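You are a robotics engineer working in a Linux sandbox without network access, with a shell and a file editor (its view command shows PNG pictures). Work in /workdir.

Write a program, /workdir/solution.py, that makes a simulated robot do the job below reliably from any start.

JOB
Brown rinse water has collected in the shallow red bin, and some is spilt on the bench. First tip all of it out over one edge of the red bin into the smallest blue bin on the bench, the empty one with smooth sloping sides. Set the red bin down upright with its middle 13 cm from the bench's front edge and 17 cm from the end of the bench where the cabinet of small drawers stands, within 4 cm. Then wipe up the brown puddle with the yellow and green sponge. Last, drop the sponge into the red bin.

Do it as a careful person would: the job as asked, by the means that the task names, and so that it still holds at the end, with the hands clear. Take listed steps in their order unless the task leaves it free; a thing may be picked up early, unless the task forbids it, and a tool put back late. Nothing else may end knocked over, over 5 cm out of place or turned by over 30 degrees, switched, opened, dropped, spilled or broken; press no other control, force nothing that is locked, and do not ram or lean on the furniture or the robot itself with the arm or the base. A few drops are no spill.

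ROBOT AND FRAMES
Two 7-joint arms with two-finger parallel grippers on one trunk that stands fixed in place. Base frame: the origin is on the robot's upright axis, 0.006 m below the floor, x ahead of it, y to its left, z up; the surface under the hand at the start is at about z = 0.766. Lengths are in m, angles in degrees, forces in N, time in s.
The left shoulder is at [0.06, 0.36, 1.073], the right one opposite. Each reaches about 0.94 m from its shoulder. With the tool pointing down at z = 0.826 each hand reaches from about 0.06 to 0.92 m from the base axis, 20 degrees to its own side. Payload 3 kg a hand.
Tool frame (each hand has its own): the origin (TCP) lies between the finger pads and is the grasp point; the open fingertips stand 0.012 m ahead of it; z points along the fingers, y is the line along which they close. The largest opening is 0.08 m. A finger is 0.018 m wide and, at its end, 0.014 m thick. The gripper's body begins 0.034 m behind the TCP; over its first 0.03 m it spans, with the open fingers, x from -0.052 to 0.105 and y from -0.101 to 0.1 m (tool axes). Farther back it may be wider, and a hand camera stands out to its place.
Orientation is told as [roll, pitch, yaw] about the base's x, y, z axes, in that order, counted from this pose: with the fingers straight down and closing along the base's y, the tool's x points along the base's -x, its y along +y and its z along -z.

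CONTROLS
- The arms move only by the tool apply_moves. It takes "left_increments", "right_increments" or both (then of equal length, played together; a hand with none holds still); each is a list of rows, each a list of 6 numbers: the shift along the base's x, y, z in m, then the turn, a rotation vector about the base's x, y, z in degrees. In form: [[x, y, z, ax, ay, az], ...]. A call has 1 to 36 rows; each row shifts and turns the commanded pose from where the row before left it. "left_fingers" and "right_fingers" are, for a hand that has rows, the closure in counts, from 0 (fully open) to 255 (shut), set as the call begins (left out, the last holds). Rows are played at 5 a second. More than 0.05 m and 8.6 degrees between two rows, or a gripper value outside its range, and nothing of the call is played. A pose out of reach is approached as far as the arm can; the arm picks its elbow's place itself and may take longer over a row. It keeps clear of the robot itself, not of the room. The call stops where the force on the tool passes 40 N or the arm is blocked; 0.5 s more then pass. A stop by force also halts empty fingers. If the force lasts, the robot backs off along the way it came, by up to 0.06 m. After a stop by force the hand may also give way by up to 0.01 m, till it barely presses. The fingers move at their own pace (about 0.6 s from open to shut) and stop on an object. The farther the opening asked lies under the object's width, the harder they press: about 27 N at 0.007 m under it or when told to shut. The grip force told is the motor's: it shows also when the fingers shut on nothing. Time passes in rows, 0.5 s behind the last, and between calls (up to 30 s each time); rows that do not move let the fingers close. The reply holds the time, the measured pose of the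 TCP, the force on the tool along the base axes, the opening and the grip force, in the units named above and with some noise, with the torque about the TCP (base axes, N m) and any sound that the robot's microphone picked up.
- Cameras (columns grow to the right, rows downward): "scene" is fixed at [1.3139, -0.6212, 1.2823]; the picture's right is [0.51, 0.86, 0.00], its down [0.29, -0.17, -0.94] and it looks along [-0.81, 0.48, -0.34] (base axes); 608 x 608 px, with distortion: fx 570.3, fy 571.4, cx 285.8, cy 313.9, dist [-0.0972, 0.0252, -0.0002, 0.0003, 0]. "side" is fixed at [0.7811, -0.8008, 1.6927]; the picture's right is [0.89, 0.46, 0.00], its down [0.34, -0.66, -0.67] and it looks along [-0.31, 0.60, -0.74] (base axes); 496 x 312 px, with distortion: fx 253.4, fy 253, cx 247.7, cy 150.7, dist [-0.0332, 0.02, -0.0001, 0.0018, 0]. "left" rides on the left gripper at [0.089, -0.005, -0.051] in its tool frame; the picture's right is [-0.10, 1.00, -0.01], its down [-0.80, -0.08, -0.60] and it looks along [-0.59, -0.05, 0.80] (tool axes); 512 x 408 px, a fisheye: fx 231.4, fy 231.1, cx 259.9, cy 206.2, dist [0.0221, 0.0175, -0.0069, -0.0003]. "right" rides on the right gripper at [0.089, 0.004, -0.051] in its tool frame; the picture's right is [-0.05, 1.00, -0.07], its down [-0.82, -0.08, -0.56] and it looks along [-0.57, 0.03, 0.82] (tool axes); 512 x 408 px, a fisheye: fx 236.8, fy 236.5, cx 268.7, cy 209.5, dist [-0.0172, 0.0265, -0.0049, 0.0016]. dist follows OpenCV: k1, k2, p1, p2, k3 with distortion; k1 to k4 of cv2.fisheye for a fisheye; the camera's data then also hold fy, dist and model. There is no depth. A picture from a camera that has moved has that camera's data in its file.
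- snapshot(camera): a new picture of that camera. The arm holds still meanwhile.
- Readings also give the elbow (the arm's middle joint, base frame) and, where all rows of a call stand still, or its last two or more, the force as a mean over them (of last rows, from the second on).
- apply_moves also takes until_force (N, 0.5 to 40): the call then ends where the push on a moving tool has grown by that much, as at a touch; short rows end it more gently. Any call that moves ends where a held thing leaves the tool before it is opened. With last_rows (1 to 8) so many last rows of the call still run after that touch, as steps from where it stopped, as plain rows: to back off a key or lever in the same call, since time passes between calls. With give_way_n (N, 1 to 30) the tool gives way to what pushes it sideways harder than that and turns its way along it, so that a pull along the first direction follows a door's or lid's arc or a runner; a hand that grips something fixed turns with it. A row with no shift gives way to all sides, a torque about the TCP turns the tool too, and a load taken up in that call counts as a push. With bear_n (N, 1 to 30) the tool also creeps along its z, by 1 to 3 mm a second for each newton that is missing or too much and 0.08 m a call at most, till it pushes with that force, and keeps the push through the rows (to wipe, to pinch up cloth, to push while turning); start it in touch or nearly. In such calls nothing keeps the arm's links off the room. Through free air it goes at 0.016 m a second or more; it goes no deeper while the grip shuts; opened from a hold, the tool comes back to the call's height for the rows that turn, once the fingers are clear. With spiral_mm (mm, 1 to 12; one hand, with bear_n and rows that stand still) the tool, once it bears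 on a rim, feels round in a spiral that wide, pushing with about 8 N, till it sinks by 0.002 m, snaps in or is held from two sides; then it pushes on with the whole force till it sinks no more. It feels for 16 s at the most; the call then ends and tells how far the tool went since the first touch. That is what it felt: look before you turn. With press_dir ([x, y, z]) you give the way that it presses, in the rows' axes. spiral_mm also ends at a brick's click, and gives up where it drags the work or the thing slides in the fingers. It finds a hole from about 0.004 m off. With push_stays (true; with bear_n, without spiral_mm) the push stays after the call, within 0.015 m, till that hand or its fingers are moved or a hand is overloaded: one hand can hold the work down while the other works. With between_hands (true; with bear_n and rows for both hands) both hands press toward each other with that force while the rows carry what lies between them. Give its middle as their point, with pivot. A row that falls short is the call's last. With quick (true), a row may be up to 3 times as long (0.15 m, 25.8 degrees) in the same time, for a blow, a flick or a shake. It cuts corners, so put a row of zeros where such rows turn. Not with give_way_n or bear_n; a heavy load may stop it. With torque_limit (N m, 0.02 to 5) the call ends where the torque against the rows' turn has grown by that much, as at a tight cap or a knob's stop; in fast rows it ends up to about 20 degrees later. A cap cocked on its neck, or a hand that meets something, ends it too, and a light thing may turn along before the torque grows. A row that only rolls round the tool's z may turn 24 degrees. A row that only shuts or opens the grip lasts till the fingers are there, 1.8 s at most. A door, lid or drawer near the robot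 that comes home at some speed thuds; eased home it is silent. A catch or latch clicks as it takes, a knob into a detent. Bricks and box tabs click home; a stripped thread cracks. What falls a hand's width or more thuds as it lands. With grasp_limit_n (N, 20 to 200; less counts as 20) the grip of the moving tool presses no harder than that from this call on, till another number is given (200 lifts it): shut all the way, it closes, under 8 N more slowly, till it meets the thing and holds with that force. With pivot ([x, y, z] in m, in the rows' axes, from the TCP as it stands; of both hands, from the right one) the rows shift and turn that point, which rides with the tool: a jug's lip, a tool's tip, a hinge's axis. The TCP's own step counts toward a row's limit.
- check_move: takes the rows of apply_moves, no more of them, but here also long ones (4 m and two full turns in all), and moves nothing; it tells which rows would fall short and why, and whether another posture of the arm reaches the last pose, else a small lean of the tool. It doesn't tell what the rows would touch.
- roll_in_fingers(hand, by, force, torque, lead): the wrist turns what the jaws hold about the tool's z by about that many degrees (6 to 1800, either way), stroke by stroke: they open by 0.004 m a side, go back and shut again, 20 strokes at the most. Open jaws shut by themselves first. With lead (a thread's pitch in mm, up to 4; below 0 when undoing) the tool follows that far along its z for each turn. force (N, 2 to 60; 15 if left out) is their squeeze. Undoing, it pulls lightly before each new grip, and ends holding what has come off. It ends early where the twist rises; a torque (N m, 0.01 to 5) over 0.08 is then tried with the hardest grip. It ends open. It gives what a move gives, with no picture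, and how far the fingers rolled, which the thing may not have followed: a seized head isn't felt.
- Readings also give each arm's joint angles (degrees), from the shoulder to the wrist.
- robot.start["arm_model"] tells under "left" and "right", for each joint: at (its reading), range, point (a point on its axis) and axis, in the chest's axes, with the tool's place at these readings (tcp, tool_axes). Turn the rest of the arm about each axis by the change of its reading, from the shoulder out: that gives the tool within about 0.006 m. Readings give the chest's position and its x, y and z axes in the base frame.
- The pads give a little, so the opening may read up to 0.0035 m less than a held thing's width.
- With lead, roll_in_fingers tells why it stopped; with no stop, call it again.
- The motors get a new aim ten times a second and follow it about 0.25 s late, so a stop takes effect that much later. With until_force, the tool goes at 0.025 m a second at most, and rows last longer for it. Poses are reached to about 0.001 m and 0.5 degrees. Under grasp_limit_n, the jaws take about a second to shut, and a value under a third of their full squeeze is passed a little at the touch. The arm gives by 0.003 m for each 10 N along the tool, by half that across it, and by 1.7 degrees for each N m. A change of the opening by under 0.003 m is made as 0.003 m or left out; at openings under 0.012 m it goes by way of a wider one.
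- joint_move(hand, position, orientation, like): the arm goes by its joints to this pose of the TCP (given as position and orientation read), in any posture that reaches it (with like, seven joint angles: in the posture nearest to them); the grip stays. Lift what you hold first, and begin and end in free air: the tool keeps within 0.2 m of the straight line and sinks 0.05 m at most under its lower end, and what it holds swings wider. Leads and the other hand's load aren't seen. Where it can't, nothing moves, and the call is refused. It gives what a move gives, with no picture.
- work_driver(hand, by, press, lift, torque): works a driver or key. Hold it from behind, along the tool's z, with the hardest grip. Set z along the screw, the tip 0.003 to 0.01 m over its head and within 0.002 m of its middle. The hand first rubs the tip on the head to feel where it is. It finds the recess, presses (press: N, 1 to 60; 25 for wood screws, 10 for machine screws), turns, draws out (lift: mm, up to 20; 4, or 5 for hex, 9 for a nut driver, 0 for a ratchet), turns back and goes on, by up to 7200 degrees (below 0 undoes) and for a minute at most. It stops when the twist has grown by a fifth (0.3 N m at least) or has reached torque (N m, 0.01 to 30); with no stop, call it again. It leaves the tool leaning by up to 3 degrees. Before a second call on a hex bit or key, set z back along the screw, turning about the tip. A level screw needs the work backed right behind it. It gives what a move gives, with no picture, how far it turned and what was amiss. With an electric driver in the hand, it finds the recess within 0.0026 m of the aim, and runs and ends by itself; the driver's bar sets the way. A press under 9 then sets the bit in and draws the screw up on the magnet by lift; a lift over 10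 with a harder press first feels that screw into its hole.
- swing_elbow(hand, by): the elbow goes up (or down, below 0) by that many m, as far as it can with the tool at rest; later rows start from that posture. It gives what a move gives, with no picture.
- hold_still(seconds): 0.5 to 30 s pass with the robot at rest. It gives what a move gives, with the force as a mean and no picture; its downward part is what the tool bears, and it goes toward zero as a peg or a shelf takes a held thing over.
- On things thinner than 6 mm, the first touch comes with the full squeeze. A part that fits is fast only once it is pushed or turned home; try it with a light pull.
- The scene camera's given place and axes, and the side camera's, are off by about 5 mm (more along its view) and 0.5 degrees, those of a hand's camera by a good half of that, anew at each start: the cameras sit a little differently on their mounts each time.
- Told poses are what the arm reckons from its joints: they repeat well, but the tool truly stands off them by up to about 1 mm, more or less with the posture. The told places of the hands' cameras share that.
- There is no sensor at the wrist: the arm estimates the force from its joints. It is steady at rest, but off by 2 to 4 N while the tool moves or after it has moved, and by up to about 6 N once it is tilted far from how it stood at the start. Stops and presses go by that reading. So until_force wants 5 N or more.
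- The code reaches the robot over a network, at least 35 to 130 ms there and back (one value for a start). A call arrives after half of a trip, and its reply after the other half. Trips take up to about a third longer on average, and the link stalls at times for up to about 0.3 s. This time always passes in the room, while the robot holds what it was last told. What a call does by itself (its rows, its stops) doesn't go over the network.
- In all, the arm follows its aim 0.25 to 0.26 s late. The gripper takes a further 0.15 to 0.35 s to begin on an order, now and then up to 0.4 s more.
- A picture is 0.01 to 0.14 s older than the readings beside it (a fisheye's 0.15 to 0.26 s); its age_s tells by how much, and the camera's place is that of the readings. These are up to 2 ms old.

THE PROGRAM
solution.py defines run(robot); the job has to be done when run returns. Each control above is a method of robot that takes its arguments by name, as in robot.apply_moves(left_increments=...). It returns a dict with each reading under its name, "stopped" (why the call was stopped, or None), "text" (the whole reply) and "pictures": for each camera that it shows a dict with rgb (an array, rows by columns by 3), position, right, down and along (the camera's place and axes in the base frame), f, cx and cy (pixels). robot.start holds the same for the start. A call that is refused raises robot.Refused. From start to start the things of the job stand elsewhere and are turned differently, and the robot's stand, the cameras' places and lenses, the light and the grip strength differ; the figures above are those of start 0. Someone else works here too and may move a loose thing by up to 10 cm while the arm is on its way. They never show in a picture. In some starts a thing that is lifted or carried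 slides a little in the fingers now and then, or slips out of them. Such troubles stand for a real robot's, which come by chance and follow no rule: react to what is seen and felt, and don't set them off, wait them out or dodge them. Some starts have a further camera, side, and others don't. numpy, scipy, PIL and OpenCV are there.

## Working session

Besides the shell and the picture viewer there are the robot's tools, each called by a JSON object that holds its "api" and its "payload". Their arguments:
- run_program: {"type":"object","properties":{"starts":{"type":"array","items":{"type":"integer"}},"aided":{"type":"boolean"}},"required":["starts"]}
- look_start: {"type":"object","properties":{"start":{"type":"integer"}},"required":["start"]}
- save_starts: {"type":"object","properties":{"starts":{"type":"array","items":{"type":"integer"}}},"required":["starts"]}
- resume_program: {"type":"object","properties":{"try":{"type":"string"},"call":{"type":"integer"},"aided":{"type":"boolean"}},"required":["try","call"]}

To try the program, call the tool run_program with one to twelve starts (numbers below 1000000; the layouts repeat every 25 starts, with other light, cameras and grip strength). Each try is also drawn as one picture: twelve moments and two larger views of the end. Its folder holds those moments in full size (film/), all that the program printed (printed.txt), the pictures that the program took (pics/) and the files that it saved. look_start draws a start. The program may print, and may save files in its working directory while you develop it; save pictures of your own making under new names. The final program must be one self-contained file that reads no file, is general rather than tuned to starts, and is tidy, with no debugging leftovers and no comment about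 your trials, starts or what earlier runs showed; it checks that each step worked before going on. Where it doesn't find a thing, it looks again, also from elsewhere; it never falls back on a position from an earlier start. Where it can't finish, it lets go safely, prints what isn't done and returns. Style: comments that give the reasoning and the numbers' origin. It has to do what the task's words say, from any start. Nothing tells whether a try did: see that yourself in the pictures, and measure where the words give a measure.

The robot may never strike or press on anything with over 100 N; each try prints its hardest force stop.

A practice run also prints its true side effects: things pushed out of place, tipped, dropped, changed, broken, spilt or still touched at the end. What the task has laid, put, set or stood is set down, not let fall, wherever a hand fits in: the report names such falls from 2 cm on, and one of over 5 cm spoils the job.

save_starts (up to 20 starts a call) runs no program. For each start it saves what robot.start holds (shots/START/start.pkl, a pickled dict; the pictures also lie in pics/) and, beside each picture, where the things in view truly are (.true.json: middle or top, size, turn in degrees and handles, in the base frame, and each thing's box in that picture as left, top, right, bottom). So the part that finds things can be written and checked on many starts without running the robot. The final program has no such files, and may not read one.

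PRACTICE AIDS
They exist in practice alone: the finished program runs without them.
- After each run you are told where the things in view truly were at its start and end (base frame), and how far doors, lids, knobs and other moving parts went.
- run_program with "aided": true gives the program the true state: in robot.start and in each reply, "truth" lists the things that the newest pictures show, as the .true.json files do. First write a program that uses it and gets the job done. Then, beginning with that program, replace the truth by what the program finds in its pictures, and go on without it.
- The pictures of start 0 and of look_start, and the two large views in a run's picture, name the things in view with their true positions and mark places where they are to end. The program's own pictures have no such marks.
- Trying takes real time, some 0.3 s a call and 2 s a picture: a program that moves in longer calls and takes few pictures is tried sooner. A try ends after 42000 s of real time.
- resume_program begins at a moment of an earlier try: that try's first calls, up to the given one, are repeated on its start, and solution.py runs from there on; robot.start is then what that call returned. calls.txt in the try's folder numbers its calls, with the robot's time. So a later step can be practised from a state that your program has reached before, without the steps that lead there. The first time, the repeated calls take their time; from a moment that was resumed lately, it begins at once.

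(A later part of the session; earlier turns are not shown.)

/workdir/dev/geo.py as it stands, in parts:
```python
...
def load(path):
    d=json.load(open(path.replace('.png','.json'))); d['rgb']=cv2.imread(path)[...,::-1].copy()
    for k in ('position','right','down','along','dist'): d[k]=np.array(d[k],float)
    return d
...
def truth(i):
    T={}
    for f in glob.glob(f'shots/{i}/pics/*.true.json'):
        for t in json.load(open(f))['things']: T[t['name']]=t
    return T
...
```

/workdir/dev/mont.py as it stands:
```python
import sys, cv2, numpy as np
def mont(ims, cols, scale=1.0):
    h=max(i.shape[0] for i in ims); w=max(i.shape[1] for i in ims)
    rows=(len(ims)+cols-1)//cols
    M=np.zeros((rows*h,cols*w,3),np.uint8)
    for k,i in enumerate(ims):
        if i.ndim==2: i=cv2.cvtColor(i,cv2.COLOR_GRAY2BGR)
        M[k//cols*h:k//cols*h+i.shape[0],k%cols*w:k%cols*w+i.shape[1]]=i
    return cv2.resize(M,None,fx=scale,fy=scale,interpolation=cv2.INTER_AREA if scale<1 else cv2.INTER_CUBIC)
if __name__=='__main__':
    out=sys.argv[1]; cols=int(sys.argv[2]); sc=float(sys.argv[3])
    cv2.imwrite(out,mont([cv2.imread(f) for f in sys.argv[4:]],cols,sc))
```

```bash
cd /workdir; cat > dev/p1.py <<'E'
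"""Tip the red bin's water into the small blue bin, set the red bin down, wipe up, bin the sponge.

The left hand works with the red bin and the right one with the sponge. Everything is found
with the two hand cameras: they are the best calibrated ones and can be taken close.
Lengths are in m, angles in degrees and forces in N, in the base frame unless said otherwise.
"""
from dataclasses import dataclass

import cv2
import numpy as np
from scipy import ndimage
from scipy.optimize import least_squares
from scipy.spatial.transform import Rotation

X, Y, Z = np.eye(3)
FINGERS_DOWN = np.diag([-1.0, 1.0, -1.0])  # the tool's axes at orientation [0, 0, 0]

# The red bin's place, from the job's words.
FROM_FRONT, FROM_END, PLACE_TOLERANCE = 0.13, 0.17, 0.04

# The things' outer shapes as stacks of rounded rectangles, measured on the things themselves.
# A row is (height, half width along the thing's x, half length along its y, corner radius).
RED_BIN = np.array([[0.003, 0.0614, 0.1416, 0.008],
                    [0.069, 0.0686, 0.1478, 0.016],
                    [0.075, 0.0686, 0.1478, 0.016]])
BLUE_BIN = np.array([[0.003, 0.076, 0.130, 0.012],
                     [0.060, 0.090, 0.145, 0.012],
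                     [0.115, 0.117, 0.169, 0.028],
                     [0.130, 0.117, 0.169, 0.028]])
SPONGE = np.array([[0.001, 0.032, 0.047, 0.008],
                   [0.031, 0.032, 0.047, 0.008]])
RED_HEIGHT, BLUE_HEIGHT, SPONGE_HEIGHT = RED_BIN[-1, 0], BLUE_BIN[-1, 0], SPONGE[-1, 0]
CRATE_HEIGHT = 0.17  # the two big crates, with the liner in one of them

# The gripper, from its data sheet.
FULL_OPENING = 0.08
FINGERTIP = 0.012  # ahead of the TCP


class Unfinished(Exception):
    """A step cannot be done; the text says why."""


# ------------------------------------------------------------------------------------ geometry

def turn(axis, degrees):
    axis = np.asarray(axis, float)
    return Rotation.from_rotvec(axis / np.linalg.norm(axis) * degrees, degrees=True).as_matrix()


def box_distance(points, half, radius=0.0):
    """Signed distance of 2-d points from a rounded rectangle about the origin."""
    over = np.abs(points) - half + np.expand_dims(radius, -1)
    return np.linalg.norm(np.maximum(over, 0), axis=-1) + np.minimum(over.max(-1), 0) - radius


def grid(xs, ys, z=0.0):
    x, y = np.meshgrid(xs, ys, indexing="ij")
    return np.stack([x, y, np.full(x.shape, z)], -1)


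@dataclass
class Pose:
    """A frame. A thing's origin is the middle of its foot; the bench's is its front corner at the
    cabinet's end, with x toward the back and y off that end."""
    at: np.ndarray
    axes: np.ndarray

    def to_base(self, points):
        return self.at + np.asarray(points) @ self.axes.T

    def to_local(self, points):
        return (np.asarray(points) - self.at) @ self.axes

    def __matmul__(self, other):
        return Pose(self.to_base(other.at), self.axes @ other.axes)

    def inverse(self):
        return Pose(-self.at @ self.axes, self.axes.T)

    def shifted(self, by):
        return Pose(self.at + by, self.axes)

    def at_height(self, z):
        return self.shifted(Z * (z - self.at[2]))

    def step_to(self, other):
        """Shift and rotation vector that lead to the other pose, as one row of apply_moves."""
        spin = Rotation.from_matrix(other.axes @ self.axes.T).as_rotvec(degrees=True)
        return np.r_[other.at - self.at, spin]

    def stepped(self, row):
        spin = Rotation.from_rotvec(row[3:], degrees=True).as_matrix()
        return Pose(self.at + row[:3], spin @ self.axes)

    @property
    def yaw(self):
        return np.degrees(np.arctan2(-self.axes[0, 1], self.axes[1, 1]))

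    @property
    def tilt(self):
        return np.degrees(np.arccos(np.clip(self.axes[2, 2], -1, 1)))


def upright(at, yaw=0.0):
    return Pose(np.array(at, float), turn(Z, yaw))


def hand_down(at, yaw=0.0, pitch=0.0):
    """The tool pointing down; a positive pitch brings its camera's view nearer to the vertical."""
    return Pose(np.array(at, float), turn(Z, yaw) @ turn(Y, pitch) @ FINGERS_DOWN)


def apart(a, b):
    return np.linalg.norm(a.at[:2] - b.at[:2])


# -------------------------------------------------------------------------------------- seeing

def sample(image, pixels):
    if image.dtype == bool:
        return sample(image.astype(np.float32), pixels) > 0.5
    return cv2.remap(image, pixels.astype(np.float32), None, cv2.INTER_LINEAR)


def blobs(mask, least):
    """The mask's connected parts of at least so many cells, holes filled, the largest first."""
    labels, _ = ndimage.label(ndimage.binary_opening(mask))
    sizes = np.bincount(labels.ravel())[1:]
    return [ndimage.binary_fill_holes(labels == i + 1)
            for i in np.argsort(-sizes)[:5] if sizes[i] >= least]


class View:
    """A picture of a hand's fisheye camera, with its geometry and colour measures."""

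    def __init__(self, picture, side, tool, opening):
        self.side, self.tool = side, tool
        axes = np.column_stack([picture["right"], picture["down"], picture["along"]])
        self.camera = Pose(np.array(picture["position"], float), axes)
        self.focal = np.array([picture["f"], picture["fy"]])
        self.centre = np.array([picture["cx"], picture["cy"]])
        self.lens = np.r_[np.asarray(picture["dist"])[::-1], 1.0]
        self.rgb = cv2.GaussianBlur(np.asarray(picture["rgb"], np.float32), (0, 0), 0.8)
        # Logs of colour ratios hardly change with light and shade; the 8 calms dark grain.
        logs = np.log(self.rgb + 8)
        self.redness = logs[..., 0] - logs[..., 1]
        self.blueness = logs[..., 2] - logs[..., 1]
        self.clear = self._clear_of_hand(opening)
        # As (redness, blueness) the bench is about (-0.25, -0.1), the floor (0, -0.1), red
        # plastic (1, -0.1) and blue plastic (-0.45, 0.5). The limits lie midway.
        self.red = self.redness > 0.45
        self.blue = self.blueness - self.redness > 0.55

    def _bend(self, angle):
        return np.polyval(self.lens, np.minimum(angle, 1.3) ** 2)  # holds only inside the picture

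    def pixels(self, points):
        local = self.camera.to_local(points)
        off_axis = np.linalg.norm(local[..., :2], axis=-1, keepdims=True) + 1e-12
        angle = np.arctan2(off_axis, local[..., 2:])
        return self.centre + self.focal * local[..., :2] / off_axis * angle * self._bend(angle)

    def rays(self, pixels):
        flat = (pixels - self.centre) / self.focal
        angle = bent = np.linalg.norm(flat, axis=-1, keepdims=True) + 1e-12
        for _ in range(8):
            angle = bent / self._bend(angle)
        return np.concatenate([flat / bent * np.sin(angle), np.cos(angle)], -1) @ self.camera.axes.T

    def on_plane(self, rays, z):
        reach = (z - self.camera.at[2]) / np.minimum(rays[..., 2:], -0.05)
        return self.camera.at + reach * rays

    def _clear_of_hand(self, opening):
        """The pixels inside the lens's circle (1.13 rad) that neither palm nor fingers cover."""
        rows, columns = self.redness.shape
        rays = self.rays(np.stack(np.meshgrid(np.arange(1.5, columns, 4), np.arange(1.5, rows, 4)), -1))
        clear = rays @ self.camera.axes[:, 2] > np.cos(1.07)
        rays, eye = rays @ self.tool.axes, self.tool.to_local(self.camera.at)
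        clear &= rays[..., 2] > np.tan(np.radians(20)) * np.abs(rays[..., 0])  # the palm's edge
        for z in np.linspace(-0.03, FINGERTIP + 0.004, 16):  # slices of the fingers, 5 mm to spare
            hit = eye + rays * (z - eye[2]) / np.maximum(rays[..., 2:], 1e-3)
            behind_pad = np.abs(hit[..., 1]) - opening / 2
            clear &= (np.abs(hit[..., 0]) > 0.015) | (behind_pad < -0.004) | (behind_pad > 0.025 - 0.3 * z)
        clear[[0, -1]] = clear[:, [0, -1]] = False
        return cv2.resize(clear.astype(np.uint8), (columns, rows), interpolation=cv2.INTER_NEAREST) > 0

    def outline(self, blob):
        """Rays that graze a blob's edge, placed where the colour has changed by half, so that
        neither blur nor the blob's own threshold makes the thing look larger or smaller."""
        found, _ = cv2.findContours(blob.astype(np.uint8), cv2.RETR_EXTERNAL, cv2.CHAIN_APPROX_NONE)
        line = ndimage.gaussian_filter1d(max(found, key=len)[:, 0].astype(float), 2, axis=0, mode="wrap")
        along = np.roll(line, -2, 0) - np.roll(line, 2, 0)
        across = along[:, ::-1] * [1, -1] / (np.linalg.norm(along, axis=1, keepdims=True) + 1e-9)
        line, across = line[::3], across[::3]
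        steps = np.arange(-3.5, 3.6, 0.5)
        probes = line[:, None] + steps[:, None] * across[:, None]
        colours = sample(self.rgb, probes)
        colours = colours - colours[:, -1:]
        share = (colours * colours[:, :1]).sum(-1) / ((colours[:, :1] ** 2).sum(-1) + 1e-9)
        shift = steps[0] + 0.5 * (np.clip(share, 0, 1).sum(1) - 0.5)
        return self.rays((line + shift[:, None] * across)[sample(self.clear, probes).all(1)])

    def against_bench(self, bench):
        """Redness and blueness less those of the bench, which takes the colour cast out."""
        near = bench.to_local(self.camera.at)[1] + np.arange(-0.3, 0.3, 0.01)
        pixels = self.pixels(bench.to_base(grid(np.arange(0.01, 0.26, 0.01), np.minimum(near, -0.01))))
        bare = sample(self.clear & ~self.blue & (self.redness < -0.05), pixels)
        if not bare.any():
            raise Unfinished("the bench is out of the camera's sight")
        return [ndimage.gaussian_filter(measure, 1) - np.median(sample(measure, pixels)[bare])
                for measure in (self.redness, self.blueness)]


@dataclass
class Sighting:
    view: View
    rays: np.ndarray  # along a thing's outline


def misses(shape, pose, sighting, mount):
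    """By how many pixels each ray passes outside the shape (below 0: cuts into it).
    mount is the camera's error on its bracket: a shift and a small turn (rad) in tool axes."""
    view = sighting.view
    eye = pose.to_local(view.camera.at + view.tool.axes @ mount[:3])
    rays = (sighting.rays + np.cross(view.tool.axes @ mount[3:], sighting.rays)) @ pose.axes
    steep = np.maximum(-rays[:, 2], 0.05)
    reach = np.maximum(eye[2] - shape[:, 0], 0.005) / steep[:, None]
    beside = box_distance(eye[:2] + reach[..., None] * rays[:, None, :2], shape[:, 1:3], shape[:, 3])
    return (beside / reach).min(1) * view.focal[0] * np.sqrt(steep)


MOUNT_ERROR = np.array([0.003] * 3 + [0.005] * 3)  # what the hand cameras' data may be off by


@dataclass
class Fit:
    pose: Pose
    mount: np.ndarray
    share: float  # of the outline that lies within 2.5 pixels of the shape, in the worst picture

    def agrees(self, shape, sighting):
        """Whether a later picture shows the thing still there. Closer pictures magnify errors."""
        return np.mean(np.abs(misses(shape, self.pose, sighting, self.mount)) < 6) > 0.7


def fit_shape(shape, sightings, guess, height_error=0.002):
    """Fit an upright shape to its outlines in pictures of one camera. The camera's mounting error
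    is fitted too: it turns with the hand and the thing doesn't, so turned views tell them apart."""
    scale = np.r_[0.1, 0.1, height_error, 30.0, MOUNT_ERROR]

    def unpack(values):
        values = values * scale
        return upright(guess.at + values[:3], guess.yaw + values[3]), values[4:]

    def residuals(values, slack):
        pose, mount = unpack(values)
        off = np.concatenate([misses(shape, pose, each, mount) for each in sightings])
        # Cauchy loss: parts of an outline belong to labels, glints or neighbours. Neighbouring
        # edge points share their errors, so each counts as if it were good to 2 pixels only.
        return np.r_[np.sign(off) * slack * np.sqrt(np.log1p((off / slack) ** 2)) / 2, values]

    values = np.zeros(len(scale))
    for slack in (6.0, 1.5):
        values = least_squares(residuals, values, args=(slack,), max_nfev=20, ftol=1e-4).x
    pose, mount = unpack(values)
    share = min(np.mean(np.abs(misses(shape, pose, each, mount)) < 2.5) for each in sightings)
    return Fit(upright(pose.at, (pose.yaw + 90) % 180 - 90), mount, share)


def sight(view, mask, shape, bench_z, height_error=0.002):
    """The blob of the mask that has the given shape, as (Sighting, Fit), or None."""
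    height, half = shape[-1, 0], shape[-1, 1:3]
    for blob in blobs(mask, 150):
        rays = view.outline(blob)
        if len(rays) < 15:
            continue
        points = view.on_plane(rays, bench_z + height)[:, :2]
        middle, sides, angle = cv2.minAreaRect(points.astype(np.float32))
        size = np.sort(sides) / (2 * half)
        if size.min() < 0.55 or size.max() > 2.2:  # part may be hidden, or side faces add to it
            continue
        sighting = Sighting(view, rays)
        guess = upright([*middle, bench_z], angle + 90 * (sides[0] > sides[1]))
        fit = fit_shape(shape, [sighting], guess, height_error)
        if fit.share > 0.65 and abs(fit.pose.at[2] - bench_z) < 0.01 + 2 * height_error:
            return sighting, fit
    return None


def red_outline(view):
    """The red bin from so close that it overfills the picture."""
    found = blobs(view.red, 10000)
    rays = view.outline(found[0]) if found else []
    return Sighting(view, rays) if len(rays) > 30 else None


def sponge_colours(view, bench):
    """Against the bench, the green scourer is (-0.17, -0.25) and the yellow foam (0.3, -0.75)."""
    redder, bluer = view.against_bench(bench)
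    green = (redder < 0.03) & (bluer < -0.09) & (redder + bluer < -0.17)
    yellow = (bluer < -0.5) & (redder < 0.55)
    return ndimage.binary_closing(green | yellow, iterations=2)


def find_blue_bin(view, bench):
    """The blue bin of the small size that is blue all over inside, that is, empty. In a picture it
    runs into the crate behind it, so only its front and ends are asked to border on other colours."""
    cell = 0.005
    cells = bench.to_base(grid(np.arange(-0.15, 0.5, cell), np.arange(-1.3, 0.05, cell), BLUE_HEIGHT))
    pixels = view.pixels(cells)
    plan = np.float32(sample(view.clear, pixels) * np.where(sample(view.blue, pixels), 1, -1))
    span = np.arange(-42, 43) * cell
    best = (0.0, None)
    for yaw in range(-40, 41, 4):
        local = upright([0, 0, 0], yaw).to_local(grid(span, span))[..., :2]
        beside = box_distance(local, BLUE_BIN[-1, 1:3], BLUE_BIN[-1, 3])
        inside = beside < 0
        rim = inside & (beside > -0.02)
        around = ~inside & (beside < 0.02) & (local[..., 0] < 0.05)
        pattern = inside / inside.sum() + rim / rim.sum() - 2 * around / around.sum()
        scores = cv2.filter2D(plan, -1, np.float32(pattern / 4), borderType=cv2.BORDER_CONSTANT)
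        peak = np.unravel_index(scores.argmax(), scores.shape)
        if scores[peak] > best[0]:
            best = (scores[peak], upright(cells[peak] - Z * BLUE_HEIGHT, bench.yaw + yaw))
    score, guess = best
    if score < 0.7:  # 1 is a perfect match; a corner of a bigger crate gives about 0.6
        return None
    middle = view.pixels(guess.to_base([[[0, 0, BLUE_HEIGHT]]]))
    for blob in blobs(view.blue, 2000):
        if sample(blob, middle).all():
            rays = view.outline(blob)
            own = np.abs(misses(BLUE_BIN, guess, Sighting(view, rays), np.zeros(6))) < 12
            if own.sum() > 50:
                fit = fit_shape(BLUE_BIN, [Sighting(view, rays[own])], guess)
                if fit.share > 0.7:
                    return fit.pose
    return None


def find_bench(views, bench_z):
    """The bench's frame, from the lines where its green meets the grey floor, or None.
    The cabinet of drawers stands at the end on the robot's left."""
    cell = 0.004
    cells = grid(np.arange(0.2, 1.15, cell), np.arange(-0.9, 0.95, cell), bench_z)
    fronts, ends = [], []
    for view in views:
        pixels = view.pixels(cells)
        plain = view.clear & (view.redness < 0.2) & (np.abs(view.blueness - view.redness - 0.05) < 0.35)
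        near = np.linalg.norm((cells - view.camera.at)[..., :2], axis=-1) < 0.55
        plain = ndimage.binary_erosion(sample(plain, pixels) & near, iterations=4)
        redness = ndimage.gaussian_filter(sample(view.redness, pixels), 1)
        for found, axis, inward in ((fronts, 0, 2), (ends, 1, -2)):
            inner, outer = np.roll(redness, -inward, axis), np.roll(redness, inward, axis)
            step = outer - inner  # about 0.2 at the edge, 0.1 where the bench glares
            crest = step == ndimage.maximum_filter1d(step, 5, axis)
            found.append(cells[plain & crest & (step > 0.07) & (inner < -0.05)])
    fronts, ends = np.concatenate(fronts), np.concatenate(ends)

    def lengths_in_line(offsets):
        """For each offset, the length of edge that was seen within 6 mm of it."""
        ordered = np.sort(offsets)
        return cell * (np.searchsorted(ordered, offsets + 0.006) - np.searchsorted(ordered, offsets - 0.006))

    if min(len(fronts), len(ends)) < 25:
        return None
    offsets = max((fronts @ turn(Z, yaw)[:, 0] for yaw in np.arange(-20, 20.1, 0.5)),
                  key=lambda each: lengths_in_line(each).max())
    edge = fronts[np.abs(offsets - offsets[lengths_in_line(offsets).argmax()]) < 0.01]
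    if np.ptp(edge[:, 1]) < 0.5:
        return None
    slope, x_at_axis = np.polyfit(edge[:, 1], edge[:, 0], 1)
    front = upright([x_at_axis, 0, bench_z], -np.degrees(np.arctan(slope)))
    back, along, _ = front.to_local(ends).T
    along = along[(back > 0) & (back < 0.6)]
    lengths = lengths_in_line(along)
    # The grey scale's side makes such a line as well; the bench's end is the outermost one.
    lines = along[lengths > max(0.12, 0.4 * lengths.max(initial=0))]
    if not len(lines):
        return None
    return front @ upright([0, np.median(lines[lines > lines.max() - 0.015]), 0])


def find_brown(view, bench, faintest):
    """Patches of brown water on the bench, the largest first, each as points in the bench's frame.
    Against the bench a puddle is (0.15, -0.35); faintest is the share of that which counts."""
    cell = 0.002
    under = bench.to_local(view.camera.at)[1]
    cells = grid(np.arange(0.01, 0.3, cell), np.arange(under - 0.3, under + 0.3, cell))
    redder, bluer = view.against_bench(bench)
    brown = (redder > 0.12 * faintest) & (bluer < -0.3 * faintest) & (redder < 0.45) & view.clear
    plan = ndimage.binary_closing(sample(brown, view.pixels(bench.to_base(cells))), iterations=4)
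    return [cells[blob] for blob in blobs(plan, 0.5e-4 / cell ** 2)]
E
cat > dev/t1.py <<'E'
import sys,pickle,glob,time,json; sys.path.insert(0,'dev')
from p1 import *
import geo
np.set_printoptions(precision=1,suppress=True,linewidth=200)
def tb(T):
    b=T['packing bench front']; return upright(b['top'],b['yaw']+90)@upright([-0.13,0.975,0])
def tp(t,z):
    if 'corners' in t:
        k=np.array(t['corners'])[:,:2]; e=max([k[1]-k[0]+k[2]-k[3],k[2]-k[1]+k[3]-k[0]],key=np.linalg.norm); yaw=np.degrees(np.arctan2(e[1],e[0]))
    else: yaw=t['yaw']
    return upright([*t['centre'][:2],z],yaw%180-90)
def err(p,t):
    return None if p is None else np.r_[t.to_local(p.at)*1000,(p.yaw-t.yaw+90)%180-90]
def sv(s,h):
    return View(s['pictures'][h],h,Pose(np.array(s[h+'_position']),Rotation.from_euler('xyz',s[h+'_orientation'],degrees=True).as_matrix()@FINGERS_DOWN),s[h+'_width'])
if __name__=='__main__':
  for f in sorted(glob.glob('runs/006*/data.pkl')):
    d=pickle.load(open(f,'rb')); t0=time.time()
    V={k:View(d[k][0],k[0],Pose(*d[k][1]),d[k][2]) for k in ('L1','L2','L3','L4','R1','R2','R3')}
    T=d['truth']; z0=T['red reject bin']['foot_top_z'][0]
    S=[sight(V[k],V[k].red,RED_BIN,0.766,0.015) for k in ('L1','L2')]
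    fit=fit_shape(RED_BIN,[s[0] for s in S]+[red_outline(V['L3']),red_outline(V['L4'])],S[1][1].pose,0.015)
    z=fit.pose.at[2]
    b=find_bench([V[k] for k in ('L1','L2','R1')],z)
    bl=find_blue_bin(V['R1'],b)
    P=[sight(V[k],sponge_colours(V[k],b),SPONGE,z) for k in ('R1','R2','R3')]
    sf=fit_shape(SPONGE,[s[0] for s in P if s],P[1][1].pose)
    print(f[5:17],'red',err(fit.pose,tp(T['red reject bin'],z0)),round(fit.share,2),'bench',err(b,tb(T)),'blue',err(bl,tp(T['small blue parts bin'],z0)),'sponge',[s and round(float(s[1].share),2) for s in P],err(sf.pose,tp(T['sponge'],z0)),[(len(p),np.ptp(p,axis=0)[:2]*1000) for p in find_brown(V['R2'],b,0.4)],round(time.time()-t0,1))
  for i in range(13):
    s=pickle.load(open(f'shots/{i}/start.pkl','rb')); T=geo.truth(i); z0=T['red reject bin']['foot_top_z'][0]
    L,R=sv(s,'left'),sv(s,'right'); r=sight(L,L.red,RED_BIN,0.766,0.015); b=find_bench([L,R],z0); sp=sight(R,sponge_colours(R,tb(T)),SPONGE,z0)
    print(i,'red',r and err(r[1].pose,tp(T['red reject bin'],z0)),'bench',err(b,tb(T)),'blue',err(find_blue_bin(R,tb(T)),tp(T['small blue parts bin'],z0)),'sp',sp and err(sp[1].pose,tp(T['sponge'],z0)),[len(p) for p in find_brown(R,tb(T),0.4)])
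E
python3 dev/t1.py
```

```text
006_start12/ red [-0.9 -0.1 -1.   0.6] 1.0 bench [ 1.4 -2.1 -2.  -0. ] blue [-1.1 -0.8 -0.6  0.6] sponge [0.84, 1.0, 0.82] [ 0.9 -1.  -2.1 -0.1] [(447, array([42., 64.])), (317, array([ 76., 106.]))] 0.6
006_start27/ red [0.5 2.5 1.7 0.5] 0.8 bench [-9.   2.4  1.7  0.3] blue [-0.   0.2  0.8  0.2] sponge [0.67, 0.81, 0.94] [-0.9  1.2  0.3  0.5] [(540, array([48., 66.])), (275, array([48., 60.]))] 0.5
006_start28/ red [ 0.7  0.8 -7.1  0.3] 0.51 bench [ 1.3  2.8 -7.1 -0.2] blue [-3.   2.  -5.1  0.5] sponge [0.79, 0.97, 0.94] [-0.9 -1.7 -6.9 -0.2] [(393, array([ 66., 104.])), (377, array([46., 64.]))] 0.4
006_start29/ red [-0.1  0.   4.2 -0.4] 1.0 bench [ 5.7 -0.3  4.2 -0.3] blue [ 0.4 -0.9  3.7  0.3] sponge [None, 0.7, 0.77] [0.2 1.  2.  0.1] [(502, array([48., 64.])), (349, array([32., 98.])), (13, array([8., 6.]))] 0.5
006_start31/ red [-0.5  1.5  1.9  0.3] 0.83 bench [-8.9 -0.1  1.9  0.5] blue [-5.1  2.4  2.2 -0. ] sponge [0.86, 0.72, 0.8] [-0.3 -2.5  2.   0.1] [(637, array([52., 68.])), (309, array([98., 30.]))] 0.5
006_start32/ red [-2.1 -0.3 -1.2 -0.4] 0.62 bench [ 4.1  0.3 -1.2 -0.2] blue [ 0.4 -0.8 -2.4  0.1] sponge [0.82, 1.0, 0.93] [-1.6  0.8 -3.  -0.3] [(541, array([50., 66.])), (159, array([24., 88.]))] 0.4
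006_start35/ red [-1.7 -2.1  1.5 -0.4] 0.52 bench [-0.7 -2.   1.5 -0.3] blue [-2.  -5.1  1.7 -0.4] sponge [0.75, 0.93, 0.8] [ 2.  -2.4  0.8  0.3] [(560, array([92., 96.])), (437, array([40., 60.]))] 0.5
006_start36/ red [-1.1  0.3  5.5  0.3] 0.82 bench [-5.6 -1.4  5.5  0.1] blue [ 2.1  4.2  3.8 -0.2] sponge [None, 0.66, 0.8] [-0.7 -1.6  3.   0.3] [(577, array([32., 98.])), (424, array([44., 60.]))] 0.5
0 red [ 3.6 -1.7 -1.7  0.8] bench [-2.4  0.5  0.  -0. ] blue [-3.1  1.2 -0.7  0.2] sp [ 9.2 -8.4 -0.4 -1.7] [659, 545]
1 red [-2.9 -1.9  2.8 -0.1] bench [-13.8 -17.8  -1.    3.1] blue [ 2.2  0.   0.8 -0.4] sp [ -1.7 -13.7  -0.3   1.2] [401, 305]
2 red [ 1.7 -4.9 -1.4  0.3] bench [-0.2 -6.3  0.   0.2] blue [ 2.9 -1.2 -0.   0. ] sp [-2.8 -8.8 -0.4  0.6] [408]
3 red [-0.7  1.2 -2.8  0.8] bench [-5.7 -0.4 -1.   0. ] blue [-0.1  3.2 -0.8 -0.4] sp [ -3.4 -14.7  -0.3  -0.7] [430]
4 red [ 2.9 -6.  -5.7 -0.2] bench None blue [ 0.1 -0.1 -0.7  0.3] sp [ 3.4 -2.6 -0.8  1. ] [302, 182]
5 red [  3.7  -3.2 -10.    0.1] bench [18.6 -2.8  0.  -0.8] blue [ 0.2  1.6 -0.3 -0.3] sp None [394]
6 red [ 0.9 -1.7 -2.8  0.2] bench [-10.1  -3.9   0.    0.7] blue [-0.2 -2.  -1.5  0.4] sp [ 1.9 -1.4 -0.   0.5] [511]
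7 red [-1.5 -2.2 -0.9 -0.2] bench [ 0.8 -0.5 -1.  -0.1] blue [-3.8 -2.5  0.3  0.4] sp [-6.7 -7.4 -0.6  0.9] [538, 227]
8 red [ 2.1  5.2 -0.5  0.5] bench [-0.1  6.  -1.   0.2] blue [ 0.1  1.1 -0.3  0. ] sp None [515, 425]
9 red [ 1.7 -2.5 -5.3 -0.1] bench [12.4 -1.8  0.  -0.7] blue [ 0.1 -4.9  0.1 -0.6] sp None [582, 407]
10 red [ 2.9 -0.9 -8.1  0.1] bench [ 0.  -1.7  0.  -0.2] blue [ 1.5  1.5 -2.  -0.3] sp None [625, 525]
11 red [ 5.7  1.9 -5.9  0.1] bench [ 1.8 -2.2  0.   0.2] blue [-0.3  3.5 -0.9  0. ] sp [  9.7 -13.6  -0.3   4.5] [573]
12 red [ 2.9  0.2 -5.7  0.3] bench [ 3.7 -0.8 -1.  -0.1] blue [-2.2 -0.3  0.6  0.4] sp [ 0.4 -4.5 -0.3  0.1] [453, 61]
```

```bash
cd /workdir; cat > dev/t2.py <<'E'
from t1 import *
from mont import mont
np.set_printoptions(precision=2,suppress=True,linewidth=200)
ims=[]
for f in sorted(glob.glob('runs/006*/data.pkl')):
    d=pickle.load(open(f,'rb'))
    V={k:View(d[k][0],k[0],Pose(*d[k][1]),d[k][2]) for k in ('L1','L2','L3','L4','R1','R2','R3')}
    T=d['truth']; z0=T['red reject bin']['foot_top_z'][0]; b=tb(T); sp=tp(T['sponge'],z0)
    for k in ('R2','R3'):
        v=V[k]; r,bl=v.against_bench(b)
        px=v.pixels(sp.at+Z*0.03).astype(int); w=50 if k=='R2' else 75
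        sl=(slice(max(0,px[1]-w),px[1]+w),slice(px[0]-w,px[0]+w))
        i=np.unravel_index(bl[sl].argmin(),bl[sl].shape)
        pud=min(find_brown(V['R2'],b,0.4),key=lambda p:abs(np.ptp(p[:,1])-0.066)+abs(np.ptp(p[:,0])-0.05)); pp=v.pixels(b.to_base(pud))[None]
        print(f[14:16],k,'green',np.array([r[px[1],px[0]],bl[px[1],px[0]]]),'yellow',np.array([r[sl][i],bl[sl][i]]),'puddle',np.array([np.median(sample(r,pp)),np.median(sample(bl,pp)),sample(bl,pp).min()]),end=' | ')
    S=[sight(V[k],V[k].red,RED_BIN,0.766,0.015) for k in ('L1','L2')]
    SS=[s[0] for s in S]+[red_outline(V['L3']),red_outline(V['L4'])]
    fit=fit_shape(RED_BIN,SS,S[1][1].pose,0.015); print()
    if fit.share<0.7:
        for s in SS[2:]:
            e=misses(RED_BIN,fit.pose,s,fit.mount); im=s.view.rgb[...,::-1].astype(np.uint8).copy(); im[~s.view.clear]//=2
            for p,x in zip(s.view.pixels(s.view.camera.at+s.rays),e): cv2.circle(im,tuple(p.round().astype(int)),2,(0,255,0) if abs(x)<2.5 else (0,255,255),-1)
            ims.append(im)
cv2.imwrite('/tmp/a.png',mont(ims,3,0.7))
E
python3 dev/t2.py
```

```text
12 R2 green [-0.28 -0.22] yellow [ 0.22 -0.45] puddle [ 0.1  -0.19 -0.22] | 12 R3 green [-0.3  -0.25] yellow [ 0.27 -0.52] puddle [ 0.08 -0.21 -0.24] | 
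27 R2 green [-0.21 -0.26] yellow [ 0.29 -0.55] puddle [ 0.1  -0.18 -0.25] | 27 R3 green [-0.25 -0.29] yellow [ 0.24 -0.44] puddle [ 0.1  -0.23 -0.28] | 
28 R2 green [-0.19 -0.23] yellow [ 0.28 -0.37] puddle [ 0.14 -0.15 -0.2 ] | 28 R3 green [-0.23 -0.24] yellow [ 0.17 -0.35] puddle [ 0.13 -0.18 -0.21] | 
29 R2 green [-0.18 -0.18] yellow [ 0.27 -0.43] puddle [ 0.1  -0.21 -0.25] | 29 R3 green [-0.18 -0.17] yellow [ 0.28 -0.39] puddle [ 0.09 -0.24 -0.29] | 
31 R2 green [-0.21 -0.26] yellow [ 0.33 -0.49] puddle [ 0.12 -0.27 -0.33] | 31 R3 green [-0.21 -0.26] yellow [ 0.35 -0.49] puddle [ 0.11 -0.32 -0.37] | 
32 R2 green [-0.25 -0.22] yellow [ 0.23 -0.33] puddle [ 0.15 -0.2  -0.28] | 32 R3 green [-0.24 -0.21] yellow [ 0.27 -0.53] puddle [ 0.1  -0.29 -0.33] | 
35 R2 green [-0.17 -0.2 ] yellow [ 0.29 -0.54] puddle [ 0.1  -0.16 -0.27] | 35 R3 green [-0.22 -0.24] yellow [ 0.3  -0.46] puddle [ 0.05 -0.29 -0.33] | 
36 R2 green [-0.13 -0.2 ] yellow [ 0.34 -0.47] puddle [ 0.12 -0.15 -0.22] | 36 R3 green [-0.2  -0.27] yellow [ 0.28 -0.36] puddle [ 0.12 -0.19 -0.25] | 
```

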